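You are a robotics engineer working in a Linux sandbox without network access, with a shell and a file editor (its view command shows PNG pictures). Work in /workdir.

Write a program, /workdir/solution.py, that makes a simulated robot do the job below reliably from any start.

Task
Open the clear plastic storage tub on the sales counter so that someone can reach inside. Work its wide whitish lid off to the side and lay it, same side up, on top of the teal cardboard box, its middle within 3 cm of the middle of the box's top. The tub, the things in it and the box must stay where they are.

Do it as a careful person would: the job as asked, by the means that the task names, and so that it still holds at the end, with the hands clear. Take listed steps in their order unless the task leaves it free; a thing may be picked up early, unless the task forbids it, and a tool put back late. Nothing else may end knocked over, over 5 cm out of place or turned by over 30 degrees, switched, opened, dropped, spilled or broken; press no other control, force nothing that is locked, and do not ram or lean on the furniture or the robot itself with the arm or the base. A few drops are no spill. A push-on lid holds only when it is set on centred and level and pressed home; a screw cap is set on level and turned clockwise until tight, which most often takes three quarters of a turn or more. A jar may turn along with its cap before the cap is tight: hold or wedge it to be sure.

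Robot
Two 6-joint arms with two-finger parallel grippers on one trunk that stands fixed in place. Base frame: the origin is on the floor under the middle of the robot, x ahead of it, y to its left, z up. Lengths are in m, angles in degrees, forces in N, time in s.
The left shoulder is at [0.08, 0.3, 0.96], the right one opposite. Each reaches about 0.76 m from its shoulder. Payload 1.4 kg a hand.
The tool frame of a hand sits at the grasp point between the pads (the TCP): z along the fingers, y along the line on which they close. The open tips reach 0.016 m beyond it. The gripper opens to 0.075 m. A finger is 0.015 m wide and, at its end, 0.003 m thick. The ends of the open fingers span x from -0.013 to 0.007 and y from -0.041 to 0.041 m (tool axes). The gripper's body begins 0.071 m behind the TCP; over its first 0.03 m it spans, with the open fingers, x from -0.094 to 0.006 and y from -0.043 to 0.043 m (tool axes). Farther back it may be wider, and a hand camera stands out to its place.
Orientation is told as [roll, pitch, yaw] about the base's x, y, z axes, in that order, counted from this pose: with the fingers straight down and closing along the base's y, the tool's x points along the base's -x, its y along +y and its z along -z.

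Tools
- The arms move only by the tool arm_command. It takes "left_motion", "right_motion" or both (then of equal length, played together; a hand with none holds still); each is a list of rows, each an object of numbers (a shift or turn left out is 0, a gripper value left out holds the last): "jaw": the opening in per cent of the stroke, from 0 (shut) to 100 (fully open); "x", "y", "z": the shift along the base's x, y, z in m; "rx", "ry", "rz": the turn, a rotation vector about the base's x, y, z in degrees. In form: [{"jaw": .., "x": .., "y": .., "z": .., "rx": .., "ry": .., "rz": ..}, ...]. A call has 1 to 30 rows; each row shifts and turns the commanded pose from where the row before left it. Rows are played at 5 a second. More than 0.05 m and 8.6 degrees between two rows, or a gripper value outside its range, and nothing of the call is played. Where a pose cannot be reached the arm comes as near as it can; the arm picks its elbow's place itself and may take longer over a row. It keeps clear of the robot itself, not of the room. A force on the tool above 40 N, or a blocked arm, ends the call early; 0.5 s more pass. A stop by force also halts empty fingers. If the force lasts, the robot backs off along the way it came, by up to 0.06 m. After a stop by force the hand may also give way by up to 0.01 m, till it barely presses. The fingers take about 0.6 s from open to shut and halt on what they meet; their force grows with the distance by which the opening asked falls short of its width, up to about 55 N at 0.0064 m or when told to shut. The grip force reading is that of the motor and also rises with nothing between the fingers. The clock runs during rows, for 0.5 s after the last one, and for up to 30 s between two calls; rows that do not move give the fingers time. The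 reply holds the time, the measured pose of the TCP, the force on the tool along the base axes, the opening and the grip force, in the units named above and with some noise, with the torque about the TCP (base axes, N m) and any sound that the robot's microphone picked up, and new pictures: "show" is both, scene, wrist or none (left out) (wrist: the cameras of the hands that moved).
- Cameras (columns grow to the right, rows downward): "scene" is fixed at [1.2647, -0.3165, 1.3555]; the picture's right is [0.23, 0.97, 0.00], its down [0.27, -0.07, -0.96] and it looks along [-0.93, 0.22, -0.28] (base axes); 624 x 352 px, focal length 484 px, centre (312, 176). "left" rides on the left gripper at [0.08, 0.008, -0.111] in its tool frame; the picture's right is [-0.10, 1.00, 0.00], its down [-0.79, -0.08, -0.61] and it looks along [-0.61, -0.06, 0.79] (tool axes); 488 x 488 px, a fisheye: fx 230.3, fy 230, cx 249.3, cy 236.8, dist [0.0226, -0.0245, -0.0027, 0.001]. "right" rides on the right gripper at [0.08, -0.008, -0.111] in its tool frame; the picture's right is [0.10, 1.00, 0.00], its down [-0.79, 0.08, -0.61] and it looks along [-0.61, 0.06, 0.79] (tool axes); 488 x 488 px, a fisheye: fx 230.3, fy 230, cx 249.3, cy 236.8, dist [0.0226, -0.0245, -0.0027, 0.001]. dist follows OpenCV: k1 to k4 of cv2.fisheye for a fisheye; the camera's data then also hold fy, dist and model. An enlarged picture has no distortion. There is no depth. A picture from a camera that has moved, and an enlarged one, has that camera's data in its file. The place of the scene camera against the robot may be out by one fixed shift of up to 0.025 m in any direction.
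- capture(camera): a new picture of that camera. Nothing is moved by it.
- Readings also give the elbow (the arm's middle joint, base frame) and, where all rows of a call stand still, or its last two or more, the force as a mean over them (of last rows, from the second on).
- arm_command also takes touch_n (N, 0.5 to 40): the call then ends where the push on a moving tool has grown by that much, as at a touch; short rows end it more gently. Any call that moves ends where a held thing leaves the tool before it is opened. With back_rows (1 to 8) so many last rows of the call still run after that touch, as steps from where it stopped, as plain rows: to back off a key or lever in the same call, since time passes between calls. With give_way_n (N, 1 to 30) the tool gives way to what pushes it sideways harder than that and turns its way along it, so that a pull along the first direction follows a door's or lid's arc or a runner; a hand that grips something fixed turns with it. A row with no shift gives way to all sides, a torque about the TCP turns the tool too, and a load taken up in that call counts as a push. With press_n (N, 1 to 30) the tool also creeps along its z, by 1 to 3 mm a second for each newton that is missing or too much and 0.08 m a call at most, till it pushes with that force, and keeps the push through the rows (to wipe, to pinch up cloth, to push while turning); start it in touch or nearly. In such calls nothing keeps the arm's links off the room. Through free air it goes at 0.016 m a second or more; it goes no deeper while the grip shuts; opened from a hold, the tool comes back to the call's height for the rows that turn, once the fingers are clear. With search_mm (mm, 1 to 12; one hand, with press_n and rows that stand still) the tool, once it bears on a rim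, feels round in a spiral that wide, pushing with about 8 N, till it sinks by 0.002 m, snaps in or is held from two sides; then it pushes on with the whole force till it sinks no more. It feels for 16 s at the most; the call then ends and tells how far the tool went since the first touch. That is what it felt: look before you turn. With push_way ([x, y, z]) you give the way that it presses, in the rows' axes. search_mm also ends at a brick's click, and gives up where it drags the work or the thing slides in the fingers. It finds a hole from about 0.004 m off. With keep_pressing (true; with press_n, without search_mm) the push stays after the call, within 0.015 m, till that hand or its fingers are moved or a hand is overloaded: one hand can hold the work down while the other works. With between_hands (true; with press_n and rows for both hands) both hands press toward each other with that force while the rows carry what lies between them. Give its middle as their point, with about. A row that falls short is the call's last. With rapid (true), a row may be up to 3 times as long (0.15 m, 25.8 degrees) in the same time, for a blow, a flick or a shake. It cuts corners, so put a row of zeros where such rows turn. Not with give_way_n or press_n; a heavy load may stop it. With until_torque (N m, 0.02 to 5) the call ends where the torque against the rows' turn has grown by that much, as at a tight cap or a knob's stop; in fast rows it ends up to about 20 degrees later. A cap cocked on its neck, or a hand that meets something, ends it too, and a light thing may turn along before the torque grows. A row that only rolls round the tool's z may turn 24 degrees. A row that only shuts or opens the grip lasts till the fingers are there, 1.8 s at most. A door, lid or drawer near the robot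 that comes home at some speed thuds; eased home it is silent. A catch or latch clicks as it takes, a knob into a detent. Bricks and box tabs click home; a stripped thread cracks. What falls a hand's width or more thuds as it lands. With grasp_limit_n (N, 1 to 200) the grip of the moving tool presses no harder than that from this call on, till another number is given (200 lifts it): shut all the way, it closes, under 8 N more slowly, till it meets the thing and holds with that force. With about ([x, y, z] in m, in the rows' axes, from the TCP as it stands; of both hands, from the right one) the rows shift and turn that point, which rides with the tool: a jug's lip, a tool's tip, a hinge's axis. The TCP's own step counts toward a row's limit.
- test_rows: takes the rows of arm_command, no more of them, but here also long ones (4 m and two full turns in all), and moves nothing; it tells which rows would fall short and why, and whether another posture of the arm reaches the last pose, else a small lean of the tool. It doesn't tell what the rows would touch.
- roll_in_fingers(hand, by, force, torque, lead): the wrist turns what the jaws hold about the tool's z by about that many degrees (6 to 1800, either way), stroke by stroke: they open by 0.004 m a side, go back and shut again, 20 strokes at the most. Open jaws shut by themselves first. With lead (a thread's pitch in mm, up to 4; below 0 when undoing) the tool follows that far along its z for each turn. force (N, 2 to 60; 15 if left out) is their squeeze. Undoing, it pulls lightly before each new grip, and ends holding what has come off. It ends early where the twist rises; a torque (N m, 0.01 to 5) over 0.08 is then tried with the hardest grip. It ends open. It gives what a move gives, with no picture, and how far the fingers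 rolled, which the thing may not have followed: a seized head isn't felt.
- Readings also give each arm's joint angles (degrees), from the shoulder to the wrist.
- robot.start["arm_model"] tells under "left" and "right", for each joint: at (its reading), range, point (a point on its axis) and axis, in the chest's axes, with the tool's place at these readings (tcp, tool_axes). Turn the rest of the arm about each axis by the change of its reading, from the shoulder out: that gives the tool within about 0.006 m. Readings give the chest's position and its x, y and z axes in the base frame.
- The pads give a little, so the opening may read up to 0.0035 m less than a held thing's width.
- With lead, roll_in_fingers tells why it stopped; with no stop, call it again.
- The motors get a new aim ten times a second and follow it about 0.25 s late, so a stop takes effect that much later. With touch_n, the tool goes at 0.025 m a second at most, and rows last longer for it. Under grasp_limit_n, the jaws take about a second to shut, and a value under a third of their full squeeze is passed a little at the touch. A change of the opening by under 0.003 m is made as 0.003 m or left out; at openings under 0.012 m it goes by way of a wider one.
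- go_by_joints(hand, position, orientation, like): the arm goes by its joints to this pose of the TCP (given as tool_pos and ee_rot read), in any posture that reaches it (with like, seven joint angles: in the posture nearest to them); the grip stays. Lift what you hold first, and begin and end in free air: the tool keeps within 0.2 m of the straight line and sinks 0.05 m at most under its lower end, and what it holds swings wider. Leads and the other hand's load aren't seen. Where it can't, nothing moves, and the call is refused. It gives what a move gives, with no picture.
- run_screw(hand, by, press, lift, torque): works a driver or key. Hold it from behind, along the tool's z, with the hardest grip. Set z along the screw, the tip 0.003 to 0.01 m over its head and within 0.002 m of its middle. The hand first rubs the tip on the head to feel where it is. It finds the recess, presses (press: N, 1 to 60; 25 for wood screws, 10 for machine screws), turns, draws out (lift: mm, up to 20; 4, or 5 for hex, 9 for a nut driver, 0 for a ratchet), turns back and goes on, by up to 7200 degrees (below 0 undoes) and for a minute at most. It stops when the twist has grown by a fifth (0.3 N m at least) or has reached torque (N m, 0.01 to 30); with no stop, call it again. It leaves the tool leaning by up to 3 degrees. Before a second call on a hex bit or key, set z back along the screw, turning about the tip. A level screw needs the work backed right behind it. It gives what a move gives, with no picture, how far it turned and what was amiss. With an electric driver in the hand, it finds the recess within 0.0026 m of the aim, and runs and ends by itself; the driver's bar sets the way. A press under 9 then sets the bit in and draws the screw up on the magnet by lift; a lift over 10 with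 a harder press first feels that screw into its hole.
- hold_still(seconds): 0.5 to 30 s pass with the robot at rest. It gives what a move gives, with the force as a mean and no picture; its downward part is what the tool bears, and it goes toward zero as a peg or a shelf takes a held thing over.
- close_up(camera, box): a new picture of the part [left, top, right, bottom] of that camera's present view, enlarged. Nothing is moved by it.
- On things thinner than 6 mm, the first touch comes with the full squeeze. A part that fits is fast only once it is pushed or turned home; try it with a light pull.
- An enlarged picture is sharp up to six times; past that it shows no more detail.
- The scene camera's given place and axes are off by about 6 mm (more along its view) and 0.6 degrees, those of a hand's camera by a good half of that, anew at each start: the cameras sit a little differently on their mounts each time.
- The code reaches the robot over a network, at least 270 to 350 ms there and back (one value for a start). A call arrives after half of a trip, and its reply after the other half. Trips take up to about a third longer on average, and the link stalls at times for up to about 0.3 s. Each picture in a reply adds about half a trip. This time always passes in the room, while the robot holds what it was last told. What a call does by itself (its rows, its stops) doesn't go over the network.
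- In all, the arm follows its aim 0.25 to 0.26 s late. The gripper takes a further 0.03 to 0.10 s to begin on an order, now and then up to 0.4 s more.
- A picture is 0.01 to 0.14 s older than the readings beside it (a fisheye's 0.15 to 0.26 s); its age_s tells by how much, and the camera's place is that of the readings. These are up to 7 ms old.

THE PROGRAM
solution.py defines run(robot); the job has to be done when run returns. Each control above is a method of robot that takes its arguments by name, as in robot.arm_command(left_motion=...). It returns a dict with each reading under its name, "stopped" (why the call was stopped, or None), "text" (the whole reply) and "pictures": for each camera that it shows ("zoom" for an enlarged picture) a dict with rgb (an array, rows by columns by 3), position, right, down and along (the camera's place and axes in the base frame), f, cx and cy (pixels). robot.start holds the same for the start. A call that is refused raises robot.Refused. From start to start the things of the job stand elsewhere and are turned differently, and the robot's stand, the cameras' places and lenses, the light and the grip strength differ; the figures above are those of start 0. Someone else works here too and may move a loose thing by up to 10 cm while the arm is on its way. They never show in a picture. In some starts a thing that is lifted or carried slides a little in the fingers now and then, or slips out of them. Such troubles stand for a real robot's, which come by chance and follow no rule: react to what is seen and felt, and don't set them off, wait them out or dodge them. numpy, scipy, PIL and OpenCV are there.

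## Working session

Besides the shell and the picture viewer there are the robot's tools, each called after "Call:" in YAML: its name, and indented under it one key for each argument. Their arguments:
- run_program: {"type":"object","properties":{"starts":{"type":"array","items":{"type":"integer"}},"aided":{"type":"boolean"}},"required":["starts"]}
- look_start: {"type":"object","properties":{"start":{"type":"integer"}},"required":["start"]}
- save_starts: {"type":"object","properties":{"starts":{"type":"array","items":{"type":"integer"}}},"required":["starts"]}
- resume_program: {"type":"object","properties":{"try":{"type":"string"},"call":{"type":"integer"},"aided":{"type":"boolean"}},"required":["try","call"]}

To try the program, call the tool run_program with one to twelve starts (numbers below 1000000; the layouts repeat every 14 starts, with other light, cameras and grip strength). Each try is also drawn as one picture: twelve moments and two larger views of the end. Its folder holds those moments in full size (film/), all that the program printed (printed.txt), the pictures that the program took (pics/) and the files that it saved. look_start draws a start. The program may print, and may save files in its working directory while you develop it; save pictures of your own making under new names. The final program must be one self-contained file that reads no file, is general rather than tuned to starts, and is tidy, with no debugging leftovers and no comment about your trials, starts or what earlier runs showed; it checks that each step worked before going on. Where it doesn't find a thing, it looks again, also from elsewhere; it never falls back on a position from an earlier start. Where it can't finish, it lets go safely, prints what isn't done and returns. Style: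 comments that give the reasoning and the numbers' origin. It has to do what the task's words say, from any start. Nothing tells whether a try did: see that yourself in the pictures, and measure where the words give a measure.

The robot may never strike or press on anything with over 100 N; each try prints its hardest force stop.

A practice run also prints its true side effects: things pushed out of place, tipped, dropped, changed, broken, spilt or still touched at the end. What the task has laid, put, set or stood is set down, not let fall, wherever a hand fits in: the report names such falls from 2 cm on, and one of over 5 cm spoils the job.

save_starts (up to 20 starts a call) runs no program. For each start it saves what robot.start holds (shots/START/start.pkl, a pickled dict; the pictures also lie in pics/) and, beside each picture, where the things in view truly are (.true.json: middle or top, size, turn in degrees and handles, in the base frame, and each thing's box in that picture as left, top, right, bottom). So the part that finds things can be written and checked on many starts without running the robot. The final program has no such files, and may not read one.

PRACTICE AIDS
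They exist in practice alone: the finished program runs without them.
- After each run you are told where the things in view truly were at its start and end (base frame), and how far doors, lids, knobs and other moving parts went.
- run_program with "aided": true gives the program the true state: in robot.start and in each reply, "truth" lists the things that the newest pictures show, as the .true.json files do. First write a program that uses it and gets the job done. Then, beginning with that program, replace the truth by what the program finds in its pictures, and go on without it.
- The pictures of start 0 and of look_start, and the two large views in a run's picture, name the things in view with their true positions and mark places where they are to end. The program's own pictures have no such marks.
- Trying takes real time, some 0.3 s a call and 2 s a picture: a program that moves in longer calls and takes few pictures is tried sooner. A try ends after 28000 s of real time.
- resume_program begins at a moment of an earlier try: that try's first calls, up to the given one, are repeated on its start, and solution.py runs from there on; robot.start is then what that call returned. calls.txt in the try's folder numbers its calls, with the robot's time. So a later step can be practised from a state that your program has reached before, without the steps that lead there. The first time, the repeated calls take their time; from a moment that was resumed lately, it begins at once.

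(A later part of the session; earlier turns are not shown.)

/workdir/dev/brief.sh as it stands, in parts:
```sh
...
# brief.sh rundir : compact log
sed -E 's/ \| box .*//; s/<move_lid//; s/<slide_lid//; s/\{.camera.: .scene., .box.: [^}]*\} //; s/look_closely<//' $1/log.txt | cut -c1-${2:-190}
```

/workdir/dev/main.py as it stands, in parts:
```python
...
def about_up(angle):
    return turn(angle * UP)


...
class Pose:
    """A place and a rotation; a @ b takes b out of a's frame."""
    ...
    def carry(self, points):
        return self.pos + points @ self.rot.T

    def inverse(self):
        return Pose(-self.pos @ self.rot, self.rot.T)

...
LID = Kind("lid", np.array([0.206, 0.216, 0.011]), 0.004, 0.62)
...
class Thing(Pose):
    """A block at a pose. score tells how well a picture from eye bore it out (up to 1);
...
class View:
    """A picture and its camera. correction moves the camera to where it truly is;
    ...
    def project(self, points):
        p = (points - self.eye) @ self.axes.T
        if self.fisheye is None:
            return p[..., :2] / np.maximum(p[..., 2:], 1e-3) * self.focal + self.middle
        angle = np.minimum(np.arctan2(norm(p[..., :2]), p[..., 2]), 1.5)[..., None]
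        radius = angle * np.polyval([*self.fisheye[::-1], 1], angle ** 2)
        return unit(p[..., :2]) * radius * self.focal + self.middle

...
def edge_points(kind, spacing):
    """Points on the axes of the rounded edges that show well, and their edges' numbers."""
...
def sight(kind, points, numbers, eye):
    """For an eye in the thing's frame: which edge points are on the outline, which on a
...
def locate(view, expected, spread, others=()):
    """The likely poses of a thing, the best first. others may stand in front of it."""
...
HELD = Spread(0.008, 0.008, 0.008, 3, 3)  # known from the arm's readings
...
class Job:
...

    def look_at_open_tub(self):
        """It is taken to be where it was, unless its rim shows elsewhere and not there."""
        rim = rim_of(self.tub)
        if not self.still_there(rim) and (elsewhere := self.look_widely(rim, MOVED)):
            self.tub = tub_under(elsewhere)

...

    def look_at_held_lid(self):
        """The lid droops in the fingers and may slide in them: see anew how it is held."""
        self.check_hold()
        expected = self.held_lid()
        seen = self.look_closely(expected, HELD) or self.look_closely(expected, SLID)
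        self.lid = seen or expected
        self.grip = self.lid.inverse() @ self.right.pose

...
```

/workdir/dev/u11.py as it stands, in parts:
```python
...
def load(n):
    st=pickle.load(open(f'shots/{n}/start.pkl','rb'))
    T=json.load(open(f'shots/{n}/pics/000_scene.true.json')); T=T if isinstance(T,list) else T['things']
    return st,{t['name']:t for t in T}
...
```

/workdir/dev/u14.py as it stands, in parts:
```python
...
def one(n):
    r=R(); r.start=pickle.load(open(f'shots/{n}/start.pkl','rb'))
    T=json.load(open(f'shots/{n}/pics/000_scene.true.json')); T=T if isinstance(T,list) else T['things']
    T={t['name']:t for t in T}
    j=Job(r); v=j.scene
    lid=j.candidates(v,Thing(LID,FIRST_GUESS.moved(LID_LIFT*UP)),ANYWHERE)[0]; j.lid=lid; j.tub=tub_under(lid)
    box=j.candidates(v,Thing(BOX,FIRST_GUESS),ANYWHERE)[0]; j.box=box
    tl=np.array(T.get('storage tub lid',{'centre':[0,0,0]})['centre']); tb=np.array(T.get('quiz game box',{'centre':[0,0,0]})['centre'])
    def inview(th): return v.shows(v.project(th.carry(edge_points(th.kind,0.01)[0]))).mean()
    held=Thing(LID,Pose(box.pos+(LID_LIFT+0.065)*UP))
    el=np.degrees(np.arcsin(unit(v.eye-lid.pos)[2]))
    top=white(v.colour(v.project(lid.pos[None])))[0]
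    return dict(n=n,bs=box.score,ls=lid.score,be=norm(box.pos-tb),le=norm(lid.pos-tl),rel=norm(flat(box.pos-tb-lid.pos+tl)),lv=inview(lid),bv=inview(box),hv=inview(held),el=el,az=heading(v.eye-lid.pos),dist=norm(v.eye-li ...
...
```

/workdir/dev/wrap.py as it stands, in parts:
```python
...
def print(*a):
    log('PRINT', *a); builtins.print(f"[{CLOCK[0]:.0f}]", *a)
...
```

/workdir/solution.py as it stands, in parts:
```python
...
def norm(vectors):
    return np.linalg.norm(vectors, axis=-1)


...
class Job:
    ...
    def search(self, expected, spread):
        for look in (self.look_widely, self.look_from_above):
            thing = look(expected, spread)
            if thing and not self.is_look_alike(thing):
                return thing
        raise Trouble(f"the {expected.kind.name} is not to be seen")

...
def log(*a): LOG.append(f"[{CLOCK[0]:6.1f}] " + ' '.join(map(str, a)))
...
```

```bash
cd /workdir; grep -E "locate|PRINT|set_jaw|lower_lid" runs/038_start6132/log.txt | sed -E 's/\[624 352\] //; s/<move_lid//; s/ F \[.*//' | cut -c1-170 | head -120
```

```text
[   0.0]    locate lid score 0.94 pos [0.5408 0.1484 1.0384] yaw 0.4 tilt 0.3 from-exp [ -9.2 148.4   2.9] err [-9.2 -1.6  3.4] 0.4 (4.6s)
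[   0.0]    locate lid score 0.98 pos [0.5404 0.1497 1.0384] yaw 0.3 tilt 0.5 from-exp [-0.5  1.3 -0. ] err [-9.6 -0.3  3.4] 0.3 (1.5s)
[   0.0]    locate box score 0.98 pos [ 0.5731 -0.0741  0.9766] yaw 29.7 tilt 0.3 from-exp [ 23.1 -74.1   1.6] err [-10.9   4.9   1.6] -0.3 (4.7s)
[   0.0]    locate box score 0.98 pos [ 0.574  -0.0753  0.9771] yaw 29.8 tilt 0.5 from-exp [ 0.9 -1.2  0.5] err [-10.    3.7   2.1] -0.2 (1.9s)
[  21.4]    locate lid score 0.95 pos [0.5406 0.1493 1.0385] yaw 0.4 tilt 0.5 from-exp [ 0.2 -0.3  0.1] err [-9.4 -0.7  3.5] 0.4 (1.1s)
[  21.4]    locate lid fish score 0.94 pos [0.5549 0.1457 1.0364] yaw 0.5 tilt 1.4 from-exp [14.6 -4.  -2. ] err [ 4.9 -4.3  1.4] 0.5 (1.9s)
[  27.4]    locate lid score 0.95 pos [0.5395 0.1513 1.0379] yaw 0.2 tilt 0.4 from-exp [-0.8  1.6 -0.5] err [-10.5   1.3   2.9] 0.2 (1.2s)
[  37.3]    locate lid score 0.93 pos [0.4909 0.1538 1.0379] yaw 0.8 tilt 0.6 from-exp [-20.5   4.3  -0.5] err [-9.1 -0.2  2.9] 0.8 (1.0s)
[  40.0]    locate lid score 0.91 pos [0.4826 0.1507 1.0377] yaw 0.7 tilt 0.6 from-exp [-4.  -0.9 -0.1] err [-9.4 -0.3  2.7] 0.7 (1.0s)
[  48.4]    locate lid score 0.97 pos [0.4798 0.1519 1.0376] yaw 0.6 tilt 0.6 from-exp [-2.8  1.3 -0.1] err [-10.2  -0.1   2.6] 0.6 (1.3s)
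[  48.4]    locate box score 0.98 pos [ 0.5741 -0.0752  0.9771] yaw 29.8 tilt 0.5 from-exp [ 0.  0. -0.] err [-9.9  3.8  2.1] -0.2 (1.2s)
[  59.5]    locate lid score 0.98 pos [0.4793 0.1527 1.0373] yaw 0.4 tilt 0.6 from-exp [-0.6  0.8 -0.3] err [-10.7   0.7   2.3] 0.4 (1.0s)
[  59.5]    locate lid fish score 0.95 pos [0.4918 0.1495 1.0332] yaw 0.6 tilt 0.7 from-exp [11.9 -2.5 -4.4] err [ 1.8 -2.5 -1.8] 0.6 (1.8s)
[  59.5]    locate box score 0.99 pos [ 0.5741 -0.0752  0.9771] yaw 29.8 tilt 0.6 from-exp [0.1 0.  0. ] err [-9.9  3.8  2.1] -0.2 (1.3s)
[  67.9]    locate box score 0.99 pos [ 0.5741 -0.0753  0.9771] yaw 29.8 tilt 0.6 from-exp [-0. -0.  0.] err [-9.9  3.7  2.1] -0.2 (1.0s)
[  71.0]    locate lid score 0.98 pos [0.4792 0.1528 1.0373] yaw 0.4 tilt 0.5 from-exp [-0.6  0.9 -0.3] err [-10.8   0.8   2.3] 0.4 (1.1s)
[  77.2] r set_jaw<take_lid n1 d[0. 0. 0.] jaw 30 -> [0.4148, 0.1064, 1.0329] [88.4, -0.6, -59.3]
[  78.5] r set_jaw<take_lid n1 d[0. 0. 0.] jaw 0 -> [0.4149, 0.1064, 1.0329] [88.4, -0.6, -59.4]
[  81.9]    locate lid score 0.96 pos [0.48   0.1522 1.0994] yaw 0.0 tilt 0.8 from-exp [-0.6  0.2  2.1] err [-11.   -0.8   2.4] 0.0 (1.2s)
[  81.9]    locate box score 0.99 pos [ 0.5738 -0.0748  0.9769] yaw 29.8 tilt 0.5 from-exp [-0.3  0.4 -0.2] err [-10.2   4.2   1.9] -0.2 (1.1s)
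[  81.9]    locate rim score 0.98 pos [0.5367 0.1561 1.0305] yaw 0.2 tilt 0.6 from-exp [-3.7  6.4 -3.4] err [-13.3   6.1  55.5] 0.2 (0.9s)
[  92.0]    locate lid score 0.95 pos [ 0.5758 -0.08    1.1099] yaw -0.3 tilt 0.2 from-exp [0.5 2.5 4.3] err [-10.2   2.    2.9] -0.3 (1.3s)
[  92.0]    locate box score 0.98 pos [ 0.5736 -0.075   0.9769] yaw 29.9 tilt 0.5 from-exp [-0.2 -0.2 -0.1] err [-10.4   4.    1.9] -0.1 (1.1s)
[  96.6]    locate lid score 0.93 pos [ 0.5652 -0.0692  1.0652] yaw -0.7 tilt 0.4 from-exp [-11.   12.9  -4. ] err [-21.8  15.8  -1.8] -0.7 (1.3s)
[  96.6]    locate box score 0.86 pos [ 0.5732 -0.0746  0.9766] yaw 30.0 tilt 0.6 from-exp [-0.5  0.2 -0.3] err [-10.8   4.4   1.6] -0.0 (1.1s)
[ 101.3] r shift<line<lower_lid<set_lid_on_box n3 d[ 10. -14. -16.] jaw None -> [0.5196, -0.142, 1.0457] [87.7, -0.8, -59.7]
[ 102.6] r shift<lower_lid<set_lid_on_box n2 d[ 0.  0. -6.] jaw None -> [0.5211, -0.1424, 1.0419] [88.1, -0.9, -59.7]
[ 103.8] r shift<lower_lid<set_lid_on_box n2 d[ 0.  0. -6.] jaw None -> [0.5212, -0.1425, 1.0357] [88.0, -0.9, -59.7]
[ 105.0] r shift<lower_lid<set_lid_on_box n2 d[ 0.  0. -6.] jaw None -> [0.5205, -0.1427, 1.0316] [88.6, -1.1, -59.7]
[ 106.2] r shift<lower_lid<set_lid_on_box n2 d[ 0.  0. -6.] jaw None -> [0.521, -0.1426, 1.0304] [89.5, -1.5, -59.7]
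[ 107.5] r shift<lower_lid<set_lid_on_box n2 d[ 0.  0. -6.] jaw None -> [0.5215, -0.1427, 1.0298] [90.4, -1.5, -59.6]
[ 107.5]    locate lid score 0.94 pos [ 0.586  -0.0919  1.0401] yaw 0.6 tilt 2.0 from-exp [10.6 -9.6  4.7] err [-11.    6.1   2.1] 0.6 (1.3s)
[ 107.5]    locate box score 0.81 pos [ 0.5736 -0.0747  0.9769] yaw 29.8 tilt 0.5 from-exp [-0.2  0.1 -0. ] err [-10.4   4.3   1.9] -0.2 (1.1s)
[ 112.1] r set_jaw<let_go n1 d[0. 0. 0.] jaw 22 -> [0.5216, -0.1429, 1.027] [90.1, -1.5, -59.6]
[ 113.5] r set_jaw<let_go n1 d[0. 0. 0.] jaw 95 -> [0.5209, -0.1429, 1.0247] [89.9, -1.6, -59.6]
[ 122.2]    locate lid score 0.95 pos [ 0.5871 -0.0951  1.0383] yaw 0.2 tilt 0.5 from-exp [ 1.1 -3.3  0.9] err [-9.9  2.9  3.3] 0.2 (1.1s)
[ 122.2]    locate box score 0.77 pos [ 0.5733 -0.0747  0.9769] yaw 30.0 tilt 0.5 from-exp [-0.4  0.1 -0. ] err [-10.7   4.3   1.9] -0.0 (1.0s)
[ 122.2]    locate rim score 0.98 pos [0.5375 0.1521 1.0309] yaw -0.1 tilt 0.7 from-exp [-2.8  2.4 -3. ] err [-12.5   2.1  55.9] -0.1 (0.9s)
[ 129.5]    locate lid score 0.94 pos [ 0.5868 -0.0951  1.0381] yaw -0.0 tilt 0.5 from-exp [-0.2  0.  -0.3] err [-10.2   2.9   3.1] -0.0 (1.1s)
[ 129.5]    locate lid fish score 0.92 pos [ 0.5822 -0.092   1.0362] yaw 0.5 tilt 0.6 from-exp [-4.9  3.2 -2.1] err [-14.8   6.    1.2] 0.5 (1.9s)
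[ 129.5]    locate box score 0.76 pos [ 0.5737 -0.0753  0.9772] yaw 29.9 tilt 0.5 from-exp [-1.6  2.2 -0.6] err [-10.3   3.7   2.2] -0.1 (1.1s)
[ 137.2]    locate box score 0.76 pos [ 0.5736 -0.0752  0.9772] yaw 30.0 tilt 0.5 from-exp [-1.7  2.3 -0.7] err [-10.4   3.8   2.2] -0.0 (1.1s)
[ 140.4]    locate lid score 0.94 pos [ 0.5868 -0.0951  1.038 ] yaw -0.1 tilt 0.5 from-exp [-0.3  0.  -0.3] err [-10.2   2.9   3. ] -0.1 (1.1s)
[ 146.6] r set_jaw<take_lid n1 d[0. 0. 0.] jaw 30 -> [0.519, -0.1744, 1.0348] [88.7, -0.3, -49.5]
[ 147.8] r set_jaw<take_lid n1 d[0. 0. 0.] jaw 0 -> [0.5201, -0.1747, 1.0352] [88.7, 0.0, -49.8]
[ 151.3]    locate lid score 0.95 pos [ 0.5907 -0.0971  1.1044] yaw -0.1 tilt 1.0 from-exp [-0.9 -0.9  2.3] err [-10.3   0.9   3.4] -0.1 (1.4s)
[ 151.3]    locate box score 0.96 pos [ 0.5736 -0.075   0.9769] yaw 29.9 tilt 0.6 from-exp [-1.7  2.5 -0.9] err [-10.4   4.    1.9] -0.1 (1.2s)
[ 151.3]    locate rim score 0.72 pos [0.5394 0.1536 1.0335] yaw 1.8 tilt 1.1 from-exp [-0.9  4.  -0.4] err [-10.6   3.6  58.5] 1.8 (1.1s)
[ 157.5]    locate lid score 0.95 pos [ 0.5766 -0.0847  1.1071] yaw 0.7 tilt 0.4 from-exp [-0.6  0.5 -1.6] err [-10.4   1.3   3.1] -0.3 (1.4s)
[ 157.5]    locate box score 0.98 pos [ 0.5737 -0.0753  0.9769] yaw 29.9 tilt 0.6 from-exp [-1.6  2.2 -0.9] err [-10.3   3.7   1.9] -0.1 (1.3s)
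[ 163.4]    locate lid score 0.96 pos [ 0.5661 -0.0738  1.0684] yaw -0.3 tilt 0.3 from-exp [-8.8 11.2 -1.3] err [-19.9  13.2  -0.6] -0.3 (1.6s)
[ 163.4]    locate box score 0.85 pos [ 0.573  -0.0745  0.977 ] yaw 30.0 tilt 0.4 from-exp [-2.3  3.  -0.8] err [-11.    4.5   2. ] 0.0 (1.0s)
[ 168.3] r shift<line<lower_lid<set_lid_on_box n3 d[ 11. -12. -17.] jaw None -> [0.5189, -0.1744, 1.046] [88.5, 0.0, -49.6]
[ 169.6] r shift<lower_lid<set_lid_on_box n2 d[ 0.  0. -6.] jaw None -> [0.5203, -0.1747, 1.0449] [89.0, -0.5, -49.6]
[ 170.8] r shift<lower_lid<set_lid_on_box n2 d[ 0.  0. -6.] jaw None -> [0.5219, -0.1749, 1.0393] [89.1, -0.6, -49.6]
[ 172.0] r shift<lower_lid<set_lid_on_box n2 d[ 0.  0. -6.] jaw None -> [0.5217, -0.1749, 1.0339] [89.2, -0.7, -49.5]
[ 173.2] r shift<lower_lid<set_lid_on_box n2 d[ 0.  0. -6.] jaw None -> [0.5219, -0.1752, 1.0306] [89.5, -1.0, -49.5]
[ 174.4] r shift<lower_lid<set_lid_on_box n2 d[ 0.  0. -6.] jaw None -> [0.5221, -0.1752, 1.0297] [90.2, -1.2, -49.5]
[ 174.4]    locate lid score 0.93 pos [ 0.5889 -0.0921  1.0394] yaw 0.9 tilt 1.3 from-exp [ 8.8 -7.1  4.4] err [-10.1   2.9   2.4] -0.1 (1.5s)
[ 174.4]    locate box score 0.79 pos [ 0.5737 -0.0755  0.9773] yaw 30.0 tilt 0.4 from-exp [-1.6  2.  -0.6] err [-10.3   3.5   2.3] -0.0 (1.2s)
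[ 179.3] r set_jaw<let_go n1 d[0. 0. 0.] jaw 22 -> [0.5221, -0.1752, 1.0294] [90.2, -1.2, -49.5]
[ 180.7] r set_jaw<let_go n1 d[0. 0. 0.] jaw 95 -> [0.5222, -0.1752, 1.0292] [90.2, -1.6, -49.5]
[ 189.1]    locate lid score 0.93 pos [ 0.5894 -0.0937  1.0384] yaw 0.7 tilt 0.5 from-exp [ 0.5 -1.5  0.1] err [-9.6  1.3  3.4] -0.3 (1.0s)
[ 189.1]    locate box score 0.76 pos [ 0.5736 -0.0752  0.9771] yaw 30.0 tilt 0.5 from-exp [-1.7  2.3 -0.7] err [-10.4   3.8   2.1] -0.0 (1.0s)
[ 189.1]    locate rim score 0.98 pos [0.5376 0.1522 1.031 ] yaw -0.1 tilt 0.7 from-exp [-2.7  2.5 -2.9] err [-12.4   2.2  56. ] -0.1 (0.9s)
[ 196.5]    locate lid score 0.94 pos [ 0.5891 -0.0931  1.0382] yaw 0.7 tilt 0.5 from-exp [-0.3  0.6 -0.2] err [-9.9  1.9  3.2] -0.3 (1.0s)
[ 196.5]    locate lid fish score 0.95 pos [ 0.5885 -0.0926  1.0374] yaw 0.4 tilt 0.6 from-exp [-0.9  1.  -1. ] err [-10.5   2.4   2.4] -0.6 (1.9s)
[ 196.5]    locate box score 0.77 pos [ 0.5736 -0.0753  0.9772] yaw 30.0 tilt 0.5 from-exp [-1.9  2.4 -0.7] err [-10.4   3.7   2.2] 0.0 (1.0s)
[ 204.1]    locate box score 0.76 pos [ 0.5733 -0.0747  0.9769] yaw 30.0 tilt 0.4 from-exp [-2.1  3.  -1. ] err [-10.7   4.3   1.9] -0.0 (1.0s)
[ 207.2]    locate lid score 0.93 pos [ 0.5887 -0.0927  1.038 ] yaw 0.6 tilt 0.4 from-exp [-0.7  0.9 -0.4] err [-10.3   2.3   3. ] -0.4 (1.1s)
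[ 212.2] r set_jaw<take_lid n1 d[0. 0. 0.] jaw 30 -> [0.5173, -0.171, 1.0337] [88.4, -0.5, -59.3]
[ 213.4] r set_jaw<take_lid n1 d[0. 0. 0.] jaw 0 -> [0.5173, -0.1708, 1.0336] [88.4, -0.6, -59.2]
[ 216.8]    locate lid score 0.95 pos [ 0.5901 -0.0949  1.1036] yaw 0.2 tilt 1.3 from-exp [-0.6 -1.9  2.7] err [-9.9  0.1  3.6] -0.8 (1.2s)
[ 216.8]    locate box score 0.95 pos [ 0.5735 -0.0747  0.9768] yaw 29.8 tilt 0.6 from-exp [-2.   3.1 -1.2] err [-10.5   4.3   1.8] -0.2 (1.0s)
[ 216.8]    locate rim score 0.71 pos [0.5394 0.1536 1.0335] yaw 1.8 tilt 1.1 from-exp [-1.   4.  -0.4] err [-10.6   3.6  58.5] 1.8 (1.0s)
[ 216.8]    locate rim score 0.77 pos [0.5752 0.2142 1.0345] yaw 16.0 tilt 0.1 from-exp [34.8 64.6  0.6] err [25.2 64.2 59.5] 16.0 (1.3s)
[ 216.8]    locate rim score 0.68 pos [0.6028 0.2251 1.0356] yaw -0.3 tilt 0.5 from-exp [27.6 10.9  1.1] err [52.8 75.1 60.6] -0.3 (1.0s)
[ 226.8]    locate lid score 0.95 pos [ 0.576  -0.0839  1.1079] yaw 0.0 tilt 0.4 from-exp [-0.4  2.1  0.9] err [-10.    1.1   2.9] 0.0 (1.4s)
[ 226.8]    locate box score 0.97 pos [ 0.5735 -0.0749  0.9768] yaw 29.9 tilt 0.5 from-exp [-1.9  2.9 -1.2] err [-10.5   4.1   1.8] -0.1 (1.3s)
[ 232.7]    locate lid score 0.95 pos [ 0.5674 -0.0744  1.0694] yaw -0.5 tilt 0.6 from-exp [-8.8 11.1 -2.9] err [-18.6  11.6  -0.6] -0.5 (1.5s)
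[ 232.7]    locate box score 0.87 pos [ 0.5732 -0.0743  0.9768] yaw 29.9 tilt 0.5 from-exp [-2.2  3.4 -1.2] err [-10.8   4.7   1.8] -0.1 (1.1s)
[ 237.6] r shift<line<lower_lid<set_lid_on_box n3 d[ 10. -12. -18.] jaw None -> [0.5129, -0.1733, 1.0431] [87.9, 0.0, -59.6]
[ 238.8] r shift<lower_lid<set_lid_on_box n2 d[ 0.  0. -6.] jaw None -> [0.5147, -0.1735, 1.0428] [88.8, -0.6, -59.6]
[ 240.0] r shift<lower_lid<set_lid_on_box n2 d[ 0.  0. -6.] jaw None -> [0.5161, -0.1735, 1.0376] [88.8, -0.6, -59.6]
[ 241.2] r shift<lower_lid<set_lid_on_box n2 d[ 0.  0. -6.] jaw None -> [0.5166, -0.1729, 1.0316] [88.9, -0.6, -59.6]
[ 242.4] r shift<lower_lid<set_lid_on_box n2 d[ 0.  0. -6.] jaw None -> [0.5157, -0.1735, 1.0297] [89.7, -1.0, -59.6]
[ 242.4]    locate lid score 0.95 pos [ 0.578  -0.082   1.0343] yaw 0.0 tilt 0.9 from-exp [-0.8  3.2 -0.7] err [-19.   14.   -1.7] 0.0 (1.4s)
[ 242.4]    locate box score 0.79 pos [ 0.5738 -0.0756  0.9773] yaw 29.9 tilt 0.5 from-exp [-1.6  2.2 -0.6] err [-10.2   3.4   2.3] -0.1 (1.2s)
[ 247.1] r set_jaw<let_go n1 d[0. 0. 0.] jaw 22 -> [0.5157, -0.1735, 1.0293] [89.6, -1.2, -59.6]
[ 248.6] r set_jaw<let_go n1 d[0. 0. 0.] jaw 95 -> [0.516, -0.1734, 1.0308] [90.2, -1.4, -59.6]
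[ 256.8]    locate lid score 0.95 pos [ 0.5877 -0.0945  1.0384] yaw 0.6 tilt 0.5 from-exp [  9.7 -12.4   0. ] err [-9.3  1.5  3.4] 0.6 (1.0s)
[ 256.8]    locate lid score 0.97 pos [ 0.5881 -0.0959  1.0384] yaw 0.6 tilt 0.3 from-exp [ 10.1 -13.9  -0. ] err [-8.9  0.1  3.4] 0.6 (1.0s)
[ 256.8]    locate lid score 0.94 pos [ 0.5875 -0.0943  1.0382] yaw 0.4 tilt 0.4 from-exp [-0.7  1.6 -0.2] err [-9.5  1.7  3.2] 0.4 (1.2s)
[ 256.8]    locate box score 0.76 pos [ 0.5735 -0.075   0.9771] yaw 29.9 tilt 0.4 from-exp [-1.9  2.8 -0.9] err [-10.5   4.    2.1] -0.1 (1.2s)
[ 256.8]    locate rim score 0.98 pos [0.5375 0.1522 1.0309] yaw -0.1 tilt 0.7 from-exp [-2.8  2.6 -3. ] err [-12.5   2.2  55.9] -0.1 (1.1s)
[ 267.6]    locate lid score 0.95 pos [ 0.5878 -0.0945  1.0384] yaw 0.5 tilt 0.5 from-exp [ 0.3 -0.2  0.2] err [-9.2  1.5  3.4] 0.5 (1.1s)
[ 267.6]    locate lid fish score 0.97 pos [ 0.5889 -0.0944  1.0384] yaw 0.7 tilt 0.6 from-exp [ 1.4 -0.1  0.2] err [-8.1  1.6  3.4] 0.7 (1.7s)
[ 267.6]    locate box score 0.77 pos [ 0.5735 -0.0754  0.9772] yaw 30.1 tilt 0.4 from-exp [-1.5  1.7 -0.5] err [-10.5   3.6   2.2] 0.1 (1.1s)
[ 275.1]    locate box score 0.77 pos [ 0.5737 -0.0754  0.9773] yaw 30.0 tilt 0.5 from-exp [-1.4  1.6 -0.4] err [-10.3   3.6   2.3] 0.0 (1.0s)
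[ 278.2]    locate lid score 0.95 pos [ 0.5878 -0.0947  1.0385] yaw 0.6 tilt 0.5 from-exp [ 0.3 -0.4  0.3] err [-9.2  1.3  3.5] 0.6 (1.0s)
[ 284.1] r set_jaw<take_lid n1 d[0. 0. 0.] jaw 30 -> [0.5185, -0.1703, 1.0346] [88.8, -0.9, -59.2]
[ 285.3] r set_jaw<take_lid n1 d[0. 0. 0.] jaw 0 -> [0.5186, -0.17, 1.0327] [88.7, -0.7, -59.2]
[ 288.9]    locate lid score 0.95 pos [ 0.5894 -0.0952  1.1   ] yaw 0.5 tilt 1.3 from-exp [-0.7 -1.2  2.2] err [-9.6  0.8  3. ] 0.5 (1.2s)
[ 288.9]    locate box score 0.95 pos [ 0.5734 -0.0744  0.9769] yaw 29.8 tilt 0.5 from-exp [-1.7  2.6 -0.8] err [-10.6   4.6   1.9] -0.2 (1.1s)
[ 288.9]    locate rim score 0.61 pos [0.5441 0.1674 1.0365] yaw 0.6 tilt 0.3 from-exp [ 3.8 17.8  2.6] err [-5.9 17.4 61.5] 0.6 (0.9s)
[ 288.9]    locate rim score 0.70 pos [0.5784 0.2025 1.0344] yaw 15.9 tilt 0.0 from-exp [38.1 52.9  0.5] err [28.4 52.5 59.4] 15.9 (1.1s)
[ 288.9]    locate rim score 0.62 pos [0.5401 0.187  1.034 ] yaw 0.4 tilt 0.1 from-exp [-38.3 -15.5  -0.4] err [-9.9 37.  59. ] 0.4 (1.0s)
[ 298.6]    locate lid score 0.96 pos [ 0.5735 -0.0834  1.1085] yaw 0.2 tilt 1.0 from-exp [-0.4  1.   1. ] err [-10.5   1.6   2.5] 0.2 (1.3s)
[ 298.6]    locate box score 0.97 pos [ 0.5735 -0.0748  0.9768] yaw 29.9 tilt 0.5 from-exp [-1.5  2.2 -0.9] err [-10.5   4.2   1.8] -0.1 (0.9s)
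[ 303.1]    locate lid score 0.97 pos [ 0.5726 -0.0793  1.0749] yaw -0.1 tilt 0.2 from-exp [-3.3  4.6 -1.3] err [-13.4   5.7   1.9] -0.1 (1.0s)
[ 303.1]    locate box score 0.85 pos [ 0.5733 -0.0747  0.9769] yaw 30.0 tilt 0.5 from-exp [-1.7  2.3 -0.8] err [-10.7   4.3   1.9] -0.0 (0.9s)
[ 307.2] r shift<line<lower_lid<set_lid_on_box n3 d[  4.  -6. -24.] jaw None -> [0.5122, -0.1655, 1.0443] [89.0, -0.5, -60.0]
[ 308.4] r shift<lower_lid<set_lid_on_box n2 d[ 0.  0. -6.] jaw None -> [0.5119, -0.1664, 1.0396] [89.1, -0.6, -60.0]
[ 309.6] r shift<lower_lid<set_lid_on_box n2 d[ 0.  0. -6.] jaw None -> [0.512, -0.1663, 1.0336] [89.1, -0.6, -60.0]
[ 310.8] r shift<lower_lid<set_lid_on_box n2 d[ 0.  0. -6.] jaw None -> [0.5103, -0.1664, 1.0297] [89.6, -0.8, -60.0]
[ 312.1] r shift<lower_lid<set_lid_on_box n2 d[ 0.  0. -6.] jaw None -> [0.5105, -0.1665, 1.0287] [90.4, -0.9, -60.0]
[ 312.1]    locate lid score 0.96 pos [ 0.5801 -0.0887  1.039 ] yaw 0.2 tilt 1.3 from-exp [ 3.1 -1.3  2. ] err [-9.9  2.3  3. ] 0.2 (1.2s)
[ 312.1]    locate box score 0.82 pos [ 0.5738 -0.0751  0.9772] yaw 29.8 tilt 0.5 from-exp [-1.2  2.  -0.5] err [-10.2   3.9   2.2] -0.2 (1.1s)
[ 316.5] r set_jaw<let_go n1 d[0. 0. 0.] jaw 22 -> [0.5105, -0.1665, 1.0288] [90.6, -1.0, -60.1]
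[ 317.9] r set_jaw<let_go n1 d[0. 0. 0.] jaw 95 -> [0.5106, -0.1665, 1.0275] [90.4, -0.7, -60.1]
```

```bash
cd /workdir/dev && cat > w1.py <<'E'
import pickle,sys,numpy as np,cv2
from PIL import Image
exec(open('main.py').read())
d=pickle.load(open('../runs/038_start6132/data.pkl','rb'))
sel=[(i,x) for i,x in enumerate(d) if 'look_at_held_lid' in x[1] or 'open_tub' in x[1]]
for i,x in sel: print(i,x[1],list(x[2]),x[3]['storage tub lid']['centre'])
def draw(i,kind=LID):
    n,who,p,tr=d[i]; pic=list(p.values())[0]; v=View(pic)
    t=tr['storage tub lid']
    exp=Thing(LID,Pose(np.array(t['centre'])+[-0.010,0.001,0.003],about_up(t['yaw']+90)))
    b=locate(v,exp,HELD)[0]
    print(i,b.score,(b.pos-exp.pos)*1000)
    im=cv2.resize(np.asarray(pic['rgb']).copy(),None,fx=2,fy=2,interpolation=cv2.INTER_CUBIC)
    for th,c in ((exp,(0,200,0)),(b,(255,0,0))):
        pts,num=edge_points(LID,0.012)
        o,cr,sh=sight(LID,pts,num,th.inverse().carry(v.eye))
        for q in v.project(th.carry(sh[o|cr])): cv2.circle(im,tuple(np.round((q+0.5)*2).astype(int).tolist()),1,c,-1)
    return im
ids=[i for i,x in sel if 'set_lid_on_box' in x[1]]
Image.fromarray(np.vstack([draw(ids[0])[150:600],draw(ids[1])[150:600]])).save('/tmp/w1.png')
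E
OMP_NUM_THREADS=1 python3 w1.py
```

```text
17 look_closely<look_at_held_lid<lift_lid<move_lid ['zoom'] [0.491, 0.153, 1.097]
19 look_closely<still_there<look_at_open_tub<move_lid ['zoom'] [0.491, 0.153, 1.098]
20 look_closely<look_at_held_lid<set_lid_on_box<move_lid ['zoom'] [0.586, -0.082, 1.107]
22 look_closely<look_at_held_lid<set_lid_on_box<move_lid ['zoom'] [0.587, -0.085, 1.067]
24 look_closely<look_at_held_lid<set_lid_on_box<move_lid ['zoom'] [0.597, -0.098, 1.038]
28 look_closely<still_there<look_at_open_tub<look_around ['zoom'] [0.597, -0.098, 1.035]
34 look_closely<look_at_held_lid<lift_lid<move_lid ['zoom'] [0.601, -0.098, 1.101]
36 look_closely<still_there<look_at_open_tub<move_lid ['zoom'] [0.601, -0.098, 1.102]
37 look_closely<look_at_held_lid<set_lid_on_box<move_lid ['zoom'] [0.587, -0.086, 1.104]
39 look_closely<look_at_held_lid<set_lid_on_box<move_lid ['zoom'] [0.586, -0.087, 1.069]
41 look_closely<look_at_held_lid<set_lid_on_box<move_lid ['zoom'] [0.599, -0.095, 1.037]
45 look_closely<still_there<look_at_open_tub<look_around ['zoom'] [0.599, -0.095, 1.035]
51 look_closely<look_at_held_lid<lift_lid<move_lid ['zoom'] [0.6, -0.095, 1.1]
53 look_closely<still_there<look_at_open_tub<move_lid ['zoom'] [0.6, -0.095, 1.101]
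54 new_scene<look_widely<look_at_open_tub<move_lid ['scene'] [0.6, -0.095, 1.101]
55 look_closely<look_widely<look_at_open_tub<move_lid ['zoom'] [0.6, -0.095, 1.102]
56 look_closely<look_at_held_lid<set_lid_on_box<move_lid ['zoom'] [0.586, -0.085, 1.105]
58 look_closely<look_at_held_lid<set_lid_on_box<move_lid ['zoom'] [0.586, -0.086, 1.07]
60 look_closely<look_at_held_lid<set_lid_on_box<move_lid ['zoom'] [0.597, -0.096, 1.036]
66 look_closely<still_there<look_at_open_tub<look_around ['zoom'] [0.597, -0.096, 1.035]
72 look_closely<look_at_held_lid<lift_lid<move_lid ['zoom'] [0.599, -0.096, 1.097]
74 look_closely<still_there<look_at_open_tub<move_lid ['zoom'] [0.599, -0.096, 1.098]
75 new_scene<look_widely<look_at_open_tub<move_lid ['scene'] [0.599, -0.096, 1.098]
76 look_closely<look_widely<look_at_open_tub<move_lid ['zoom'] [0.599, -0.096, 1.098]
77 look_closely<look_at_held_lid<set_lid_on_box<move_lid ['zoom'] [0.584, -0.085, 1.106]
79 look_closely<look_at_held_lid<set_lid_on_box<move_lid ['zoom'] [0.586, -0.085, 1.073]
81 look_closely<look_at_held_lid<set_lid_on_box<move_lid ['zoom'] [0.59, -0.091, 1.036]
85 look_closely<still_there<look_at_open_tub<look_around ['zoom'] [0.59, -0.092, 1.035]
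20 0.8392053782992891 [-3.05507851 12.85042044 -1.35311008]
22 0.8257197971122505 [-9.75362555  7.06463273 -3.70710651]
```

View /tmp/w1.png

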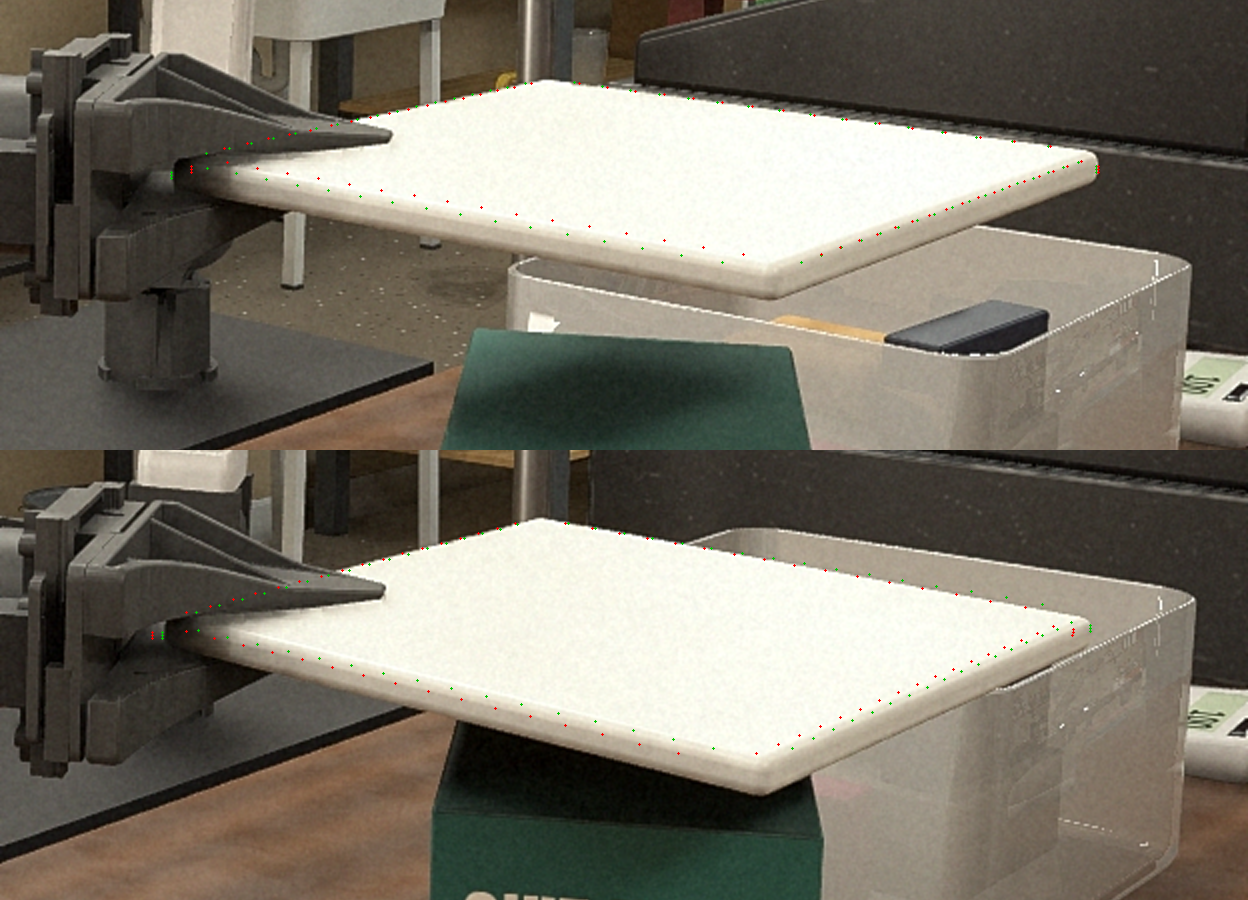

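```bash
cd /workdir/dev && cat > w2.py <<'E'
import glob,re,json,numpy as np,os
rows=[]
for f in sorted(glob.glob('../runs/0[23]*/log.txt')):
    run=os.path.dirname(f)
    src=open(run+'/solution.py').read()
    if 'fault' in src.lower() and 'class Spy' in src and 'FAULT' in src.upper().split('DEVELOPMENT WRAPPER')[-1]: continue
    eye=np.array(json.load(open(run+'/pics/000_scene.json'))['position'])
    L=open(f).read().split('\n'); k=0
    for a,b in zip(L,L[1:]):
        if 'look_at_held_lid' in a and 'locate lid' in b:
            m=re.search(r'score (\S+) pos \[(.*?)\].*from-exp \[(.*?)\]( err \[(.*?)\])?',b)
            pos=np.array(m[2].split(),float); d=np.array(m[3].split(),float)
            ray=(pos-eye)/np.linalg.norm(pos-eye)
            al=d@ray; lat=d-al*ray
            if 'lift_lid' in a: k=0
            rows.append((os.path.basename(run),k,float(m[1]),al,np.linalg.norm(lat),np.degrees(np.arcsin(-ray[2])))); k+=1
print(len(rows),len({r[0] for r in rows}))
for k in range(4):
    a=np.array([r[3] for r in rows if r[1]==k]); l=np.array([r[4] for r in rows if r[1]==k])
    print(k,len(a),'along pct50/80/90/95/100',np.round(np.percentile(abs(a),[50,80,90,95,100]),1),'lateral',np.round(np.percentile(l,[50,80,90,95,100]),1))
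for r in rows:
    if abs(r[3])>7: print(r[0],r[1],r[2],np.round(r[3:],1))
E
python3 w2.py
```

```text
72 14
0 18 along pct50/80/90/95/100 [ 1.1  1.9  2.7  5.7 17.1] lateral [2.1 2.6 2.9 3.2 3.8]
1 18 along pct50/80/90/95/100 [ 2.6  4.   8.6 12.9 15.7] lateral [ 4.7 10.1 14.8 22.4 24.8]
2 18 along pct50/80/90/95/100 [ 1.8 11.2 14.1 14.7 17.1] lateral [1.1 2.7 3.  3.4 5. ]
3 18 along pct50/80/90/95/100 [ 3.2 11.4 14.7 16.1 19.3] lateral [1.6 3.2 4.4 4.7 5.4]
036_start6050 2 0.94 [-9.8  1.9 18.7]
036_start6060 1 0.92 [-15.7   4.3  16.8]
036_start6106 1 0.9 [-12.4  22.   18.9]
036_start6123 3 0.82 [19.3  1.5 16.4]
036_start6123 0 0.96 [-17.1   2.   11.8]
036_start6123 3 0.82 [15.5  2.  16.6]
036_start6125 3 0.96 [ 8.2  0.8 16.6]
038_start6085 2 0.97 [12.1  2.3 13.1]
038_start6085 3 0.94 [-11.4   3.6  15.4]
038_start6132 2 0.93 [17.1  3.1 14.2]
038_start6132 3 0.94 [-14.4   4.5  16.4]
038_start6132 2 0.96 [14.   2.9 14. ]
038_start6132 3 0.93 [-11.3   4.4  16.5]
038_start6132 2 0.95 [14.3  2.1 14. ]
```

```bash
cd /workdir/dev && sed -i "s/    if 'fault' in src.lower.*/    if 'class Faulty' in src or 'SCEN' in src: continue/" w2.py && sed -i "s/if abs(r\[3\])>7:/if abs(r[3])>8 or r[4]>9:/" w2.py && head -30 faults.py && python3 w2.py
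```

```text
# ======================= fault injection (development only, needs aided) =======================
BOXES = [(0.584,-0.079),(0.571,-0.126),(0.626,-0.285),(0.556,-0.137),(0.597,-0.272),(0.603,-0.039),(0.609,-0.239),(0.517,-0.097),(0.567,-0.215),(0.537,-0.113),(0.569,-0.18),(0.445,-0.103),(0.587,-0.07),(0.608,-0.109)]
FAKE = {}   # kind name -> dict(shift, yaw, until=(method name, count), real)
EVENTS = {}  # (method, count) -> function(job)
COUNT = {}
BLIND = set()
_cands = Job.candidates
def candidates(s, view, expected, spread):
    k = expected.kind.name
    if k in BLIND and view.fisheye is None:
        return [Thing(expected.kind, expected, 0.1, view.eye)]
    f = FAKE.get(k)
    if not f: return _cands(s, view, expected, spread)
    if 'real' not in f:
        out = _cands(s, view, expected, spread)
        if spread.y >= ANYWHERE.y: return out
        f['real'] = out[0]
        f['fake'] = Thing(expected.kind, Pose(out[0].pos + (*f['shift'], 0), about_up(f['yaw']) @ out[0].rot), 0.95, view.eye)
        log('   FAKE', k, f['fake'].pos)
    if view.fisheye is not None:
        seen = _cands(s, view, f['real'], spread)[0]
        return [Thing(expected.kind, seen @ f['real'].inverse() @ f['fake'], seen.score, view.eye)]
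    return [f['fake']]
Job.candidates = candidates
def hook(name):
    orig = getattr(Job, name)
    def wrapped(s, *a, **k):
        COUNT[name] = COUNT.get(name, 0) + 1
270 51
0 75 along pct50/80/90/95/100 [ 1.2  2.1  3.8  6.  17.1] lateral [1.9 2.7 3.7 4.6 7.2]
1 67 along pct50/80/90/95/100 [ 3.   6.9 10.9 12.6 15.7] lateral [ 4.9  9.8 11.7 18.6 24.8]
2 64 along pct50/80/90/95/100 [ 1.3  5.8 11.5 13.8 17.1] lateral [1.  2.2 2.9 3.9 5. ]
3 64 along pct50/80/90/95/100 [ 1.1  4.9 10.2 13.9 41.5] lateral [ 1.   1.7  2.6  4.3 20.2]
020_start142 1 0.94 [-12.6  21.1  15.1]
020_start143 1 0.97 [-8.5  9.3 14.3]
020_start144 1 0.97 [-0.2 11.8 20.7]
021_start157 1 0.97 [ 4.9 13.5 13.2]
021_start157 3 0.92 [-41.5  20.2  19.1]
021_start158 1 0.95 [ 6.9 10.9 16.7]
021_start161 1 0.95 [11.   4.5 17.7]
021_start161 2 0.96 [-8.1  0.7 20.2]
024_start174 1 0.93 [ 8.3  8.7 18. ]
024_start177 1 0.9 [-10.8   9.8  14.9]
024_start177 2 0.94 [10.8  1.3 17.6]
024_start181 1 0.96 [ 8.4  8.1 21.8]
024_start181 2 0.97 [-14.3   2.2  24.2]
024_start181 1 0.95 [14.   2.8 21.8]
024_start181 2 0.97 [-11.8   4.7  24.3]
027_start4200 1 0.94 [14.5  5.5 23.4]
027_start4200 2 0.93 [-12.5   2.2  26. ]
027_start4202 1 0.94 [-3.9 20.7  8.1]
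027_start4204 1 0.94 [ 3.7 13.6 17.9]
027_start4204 3 0.8 [11.1  0.2 22.4]
028_start4203 1 0.97 [-7.2 11.3 23.5]
028_start4206 1 0.94 [-2.6 11.  18.8]
028_start4212 0 0.96 [-9.6  3.5 12.1]
028_start4212 1 0.96 [11.8 11.7 13.8]
036_start6050 1 0.91 [ 3.  24.8 15.7]
036_start6050 2 0.94 [-9.8  1.9 18.7]
036_start6054 1 0.95 [-6.9  9.4 29.4]
036_start6060 1 0.92 [-15.7   4.3  16.8]
036_start6093 1 0.98 [-4.2 10.3 22.6]
036_start6106 1 0.9 [-12.4  22.   18.9]
036_start6113 1 0.97 [ 0.4 11.7 23.3]
036_start6123 3 0.82 [19.3  1.5 16.4]
036_start6123 0 0.96 [-17.1   2.   11.8]
036_start6123 3 0.82 [15.5  2.  16.6]
036_start6125 3 0.96 [ 8.2  0.8 16.6]
038_start6085 1 0.95 [-3.8  9.7 10.2]
038_start6085 2 0.97 [12.1  2.3 13.1]
038_start6085 3 0.94 [-11.4   3.6  15.4]
038_start6132 2 0.93 [17.1  3.1 14.2]
038_start6132 3 0.94 [-14.4   4.5  16.4]
038_start6132 2 0.96 [14.   2.9 14. ]
038_start6132 3 0.93 [-11.3   4.4  16.5]
038_start6132 2 0.95 [14.3  2.1 14. ]
```

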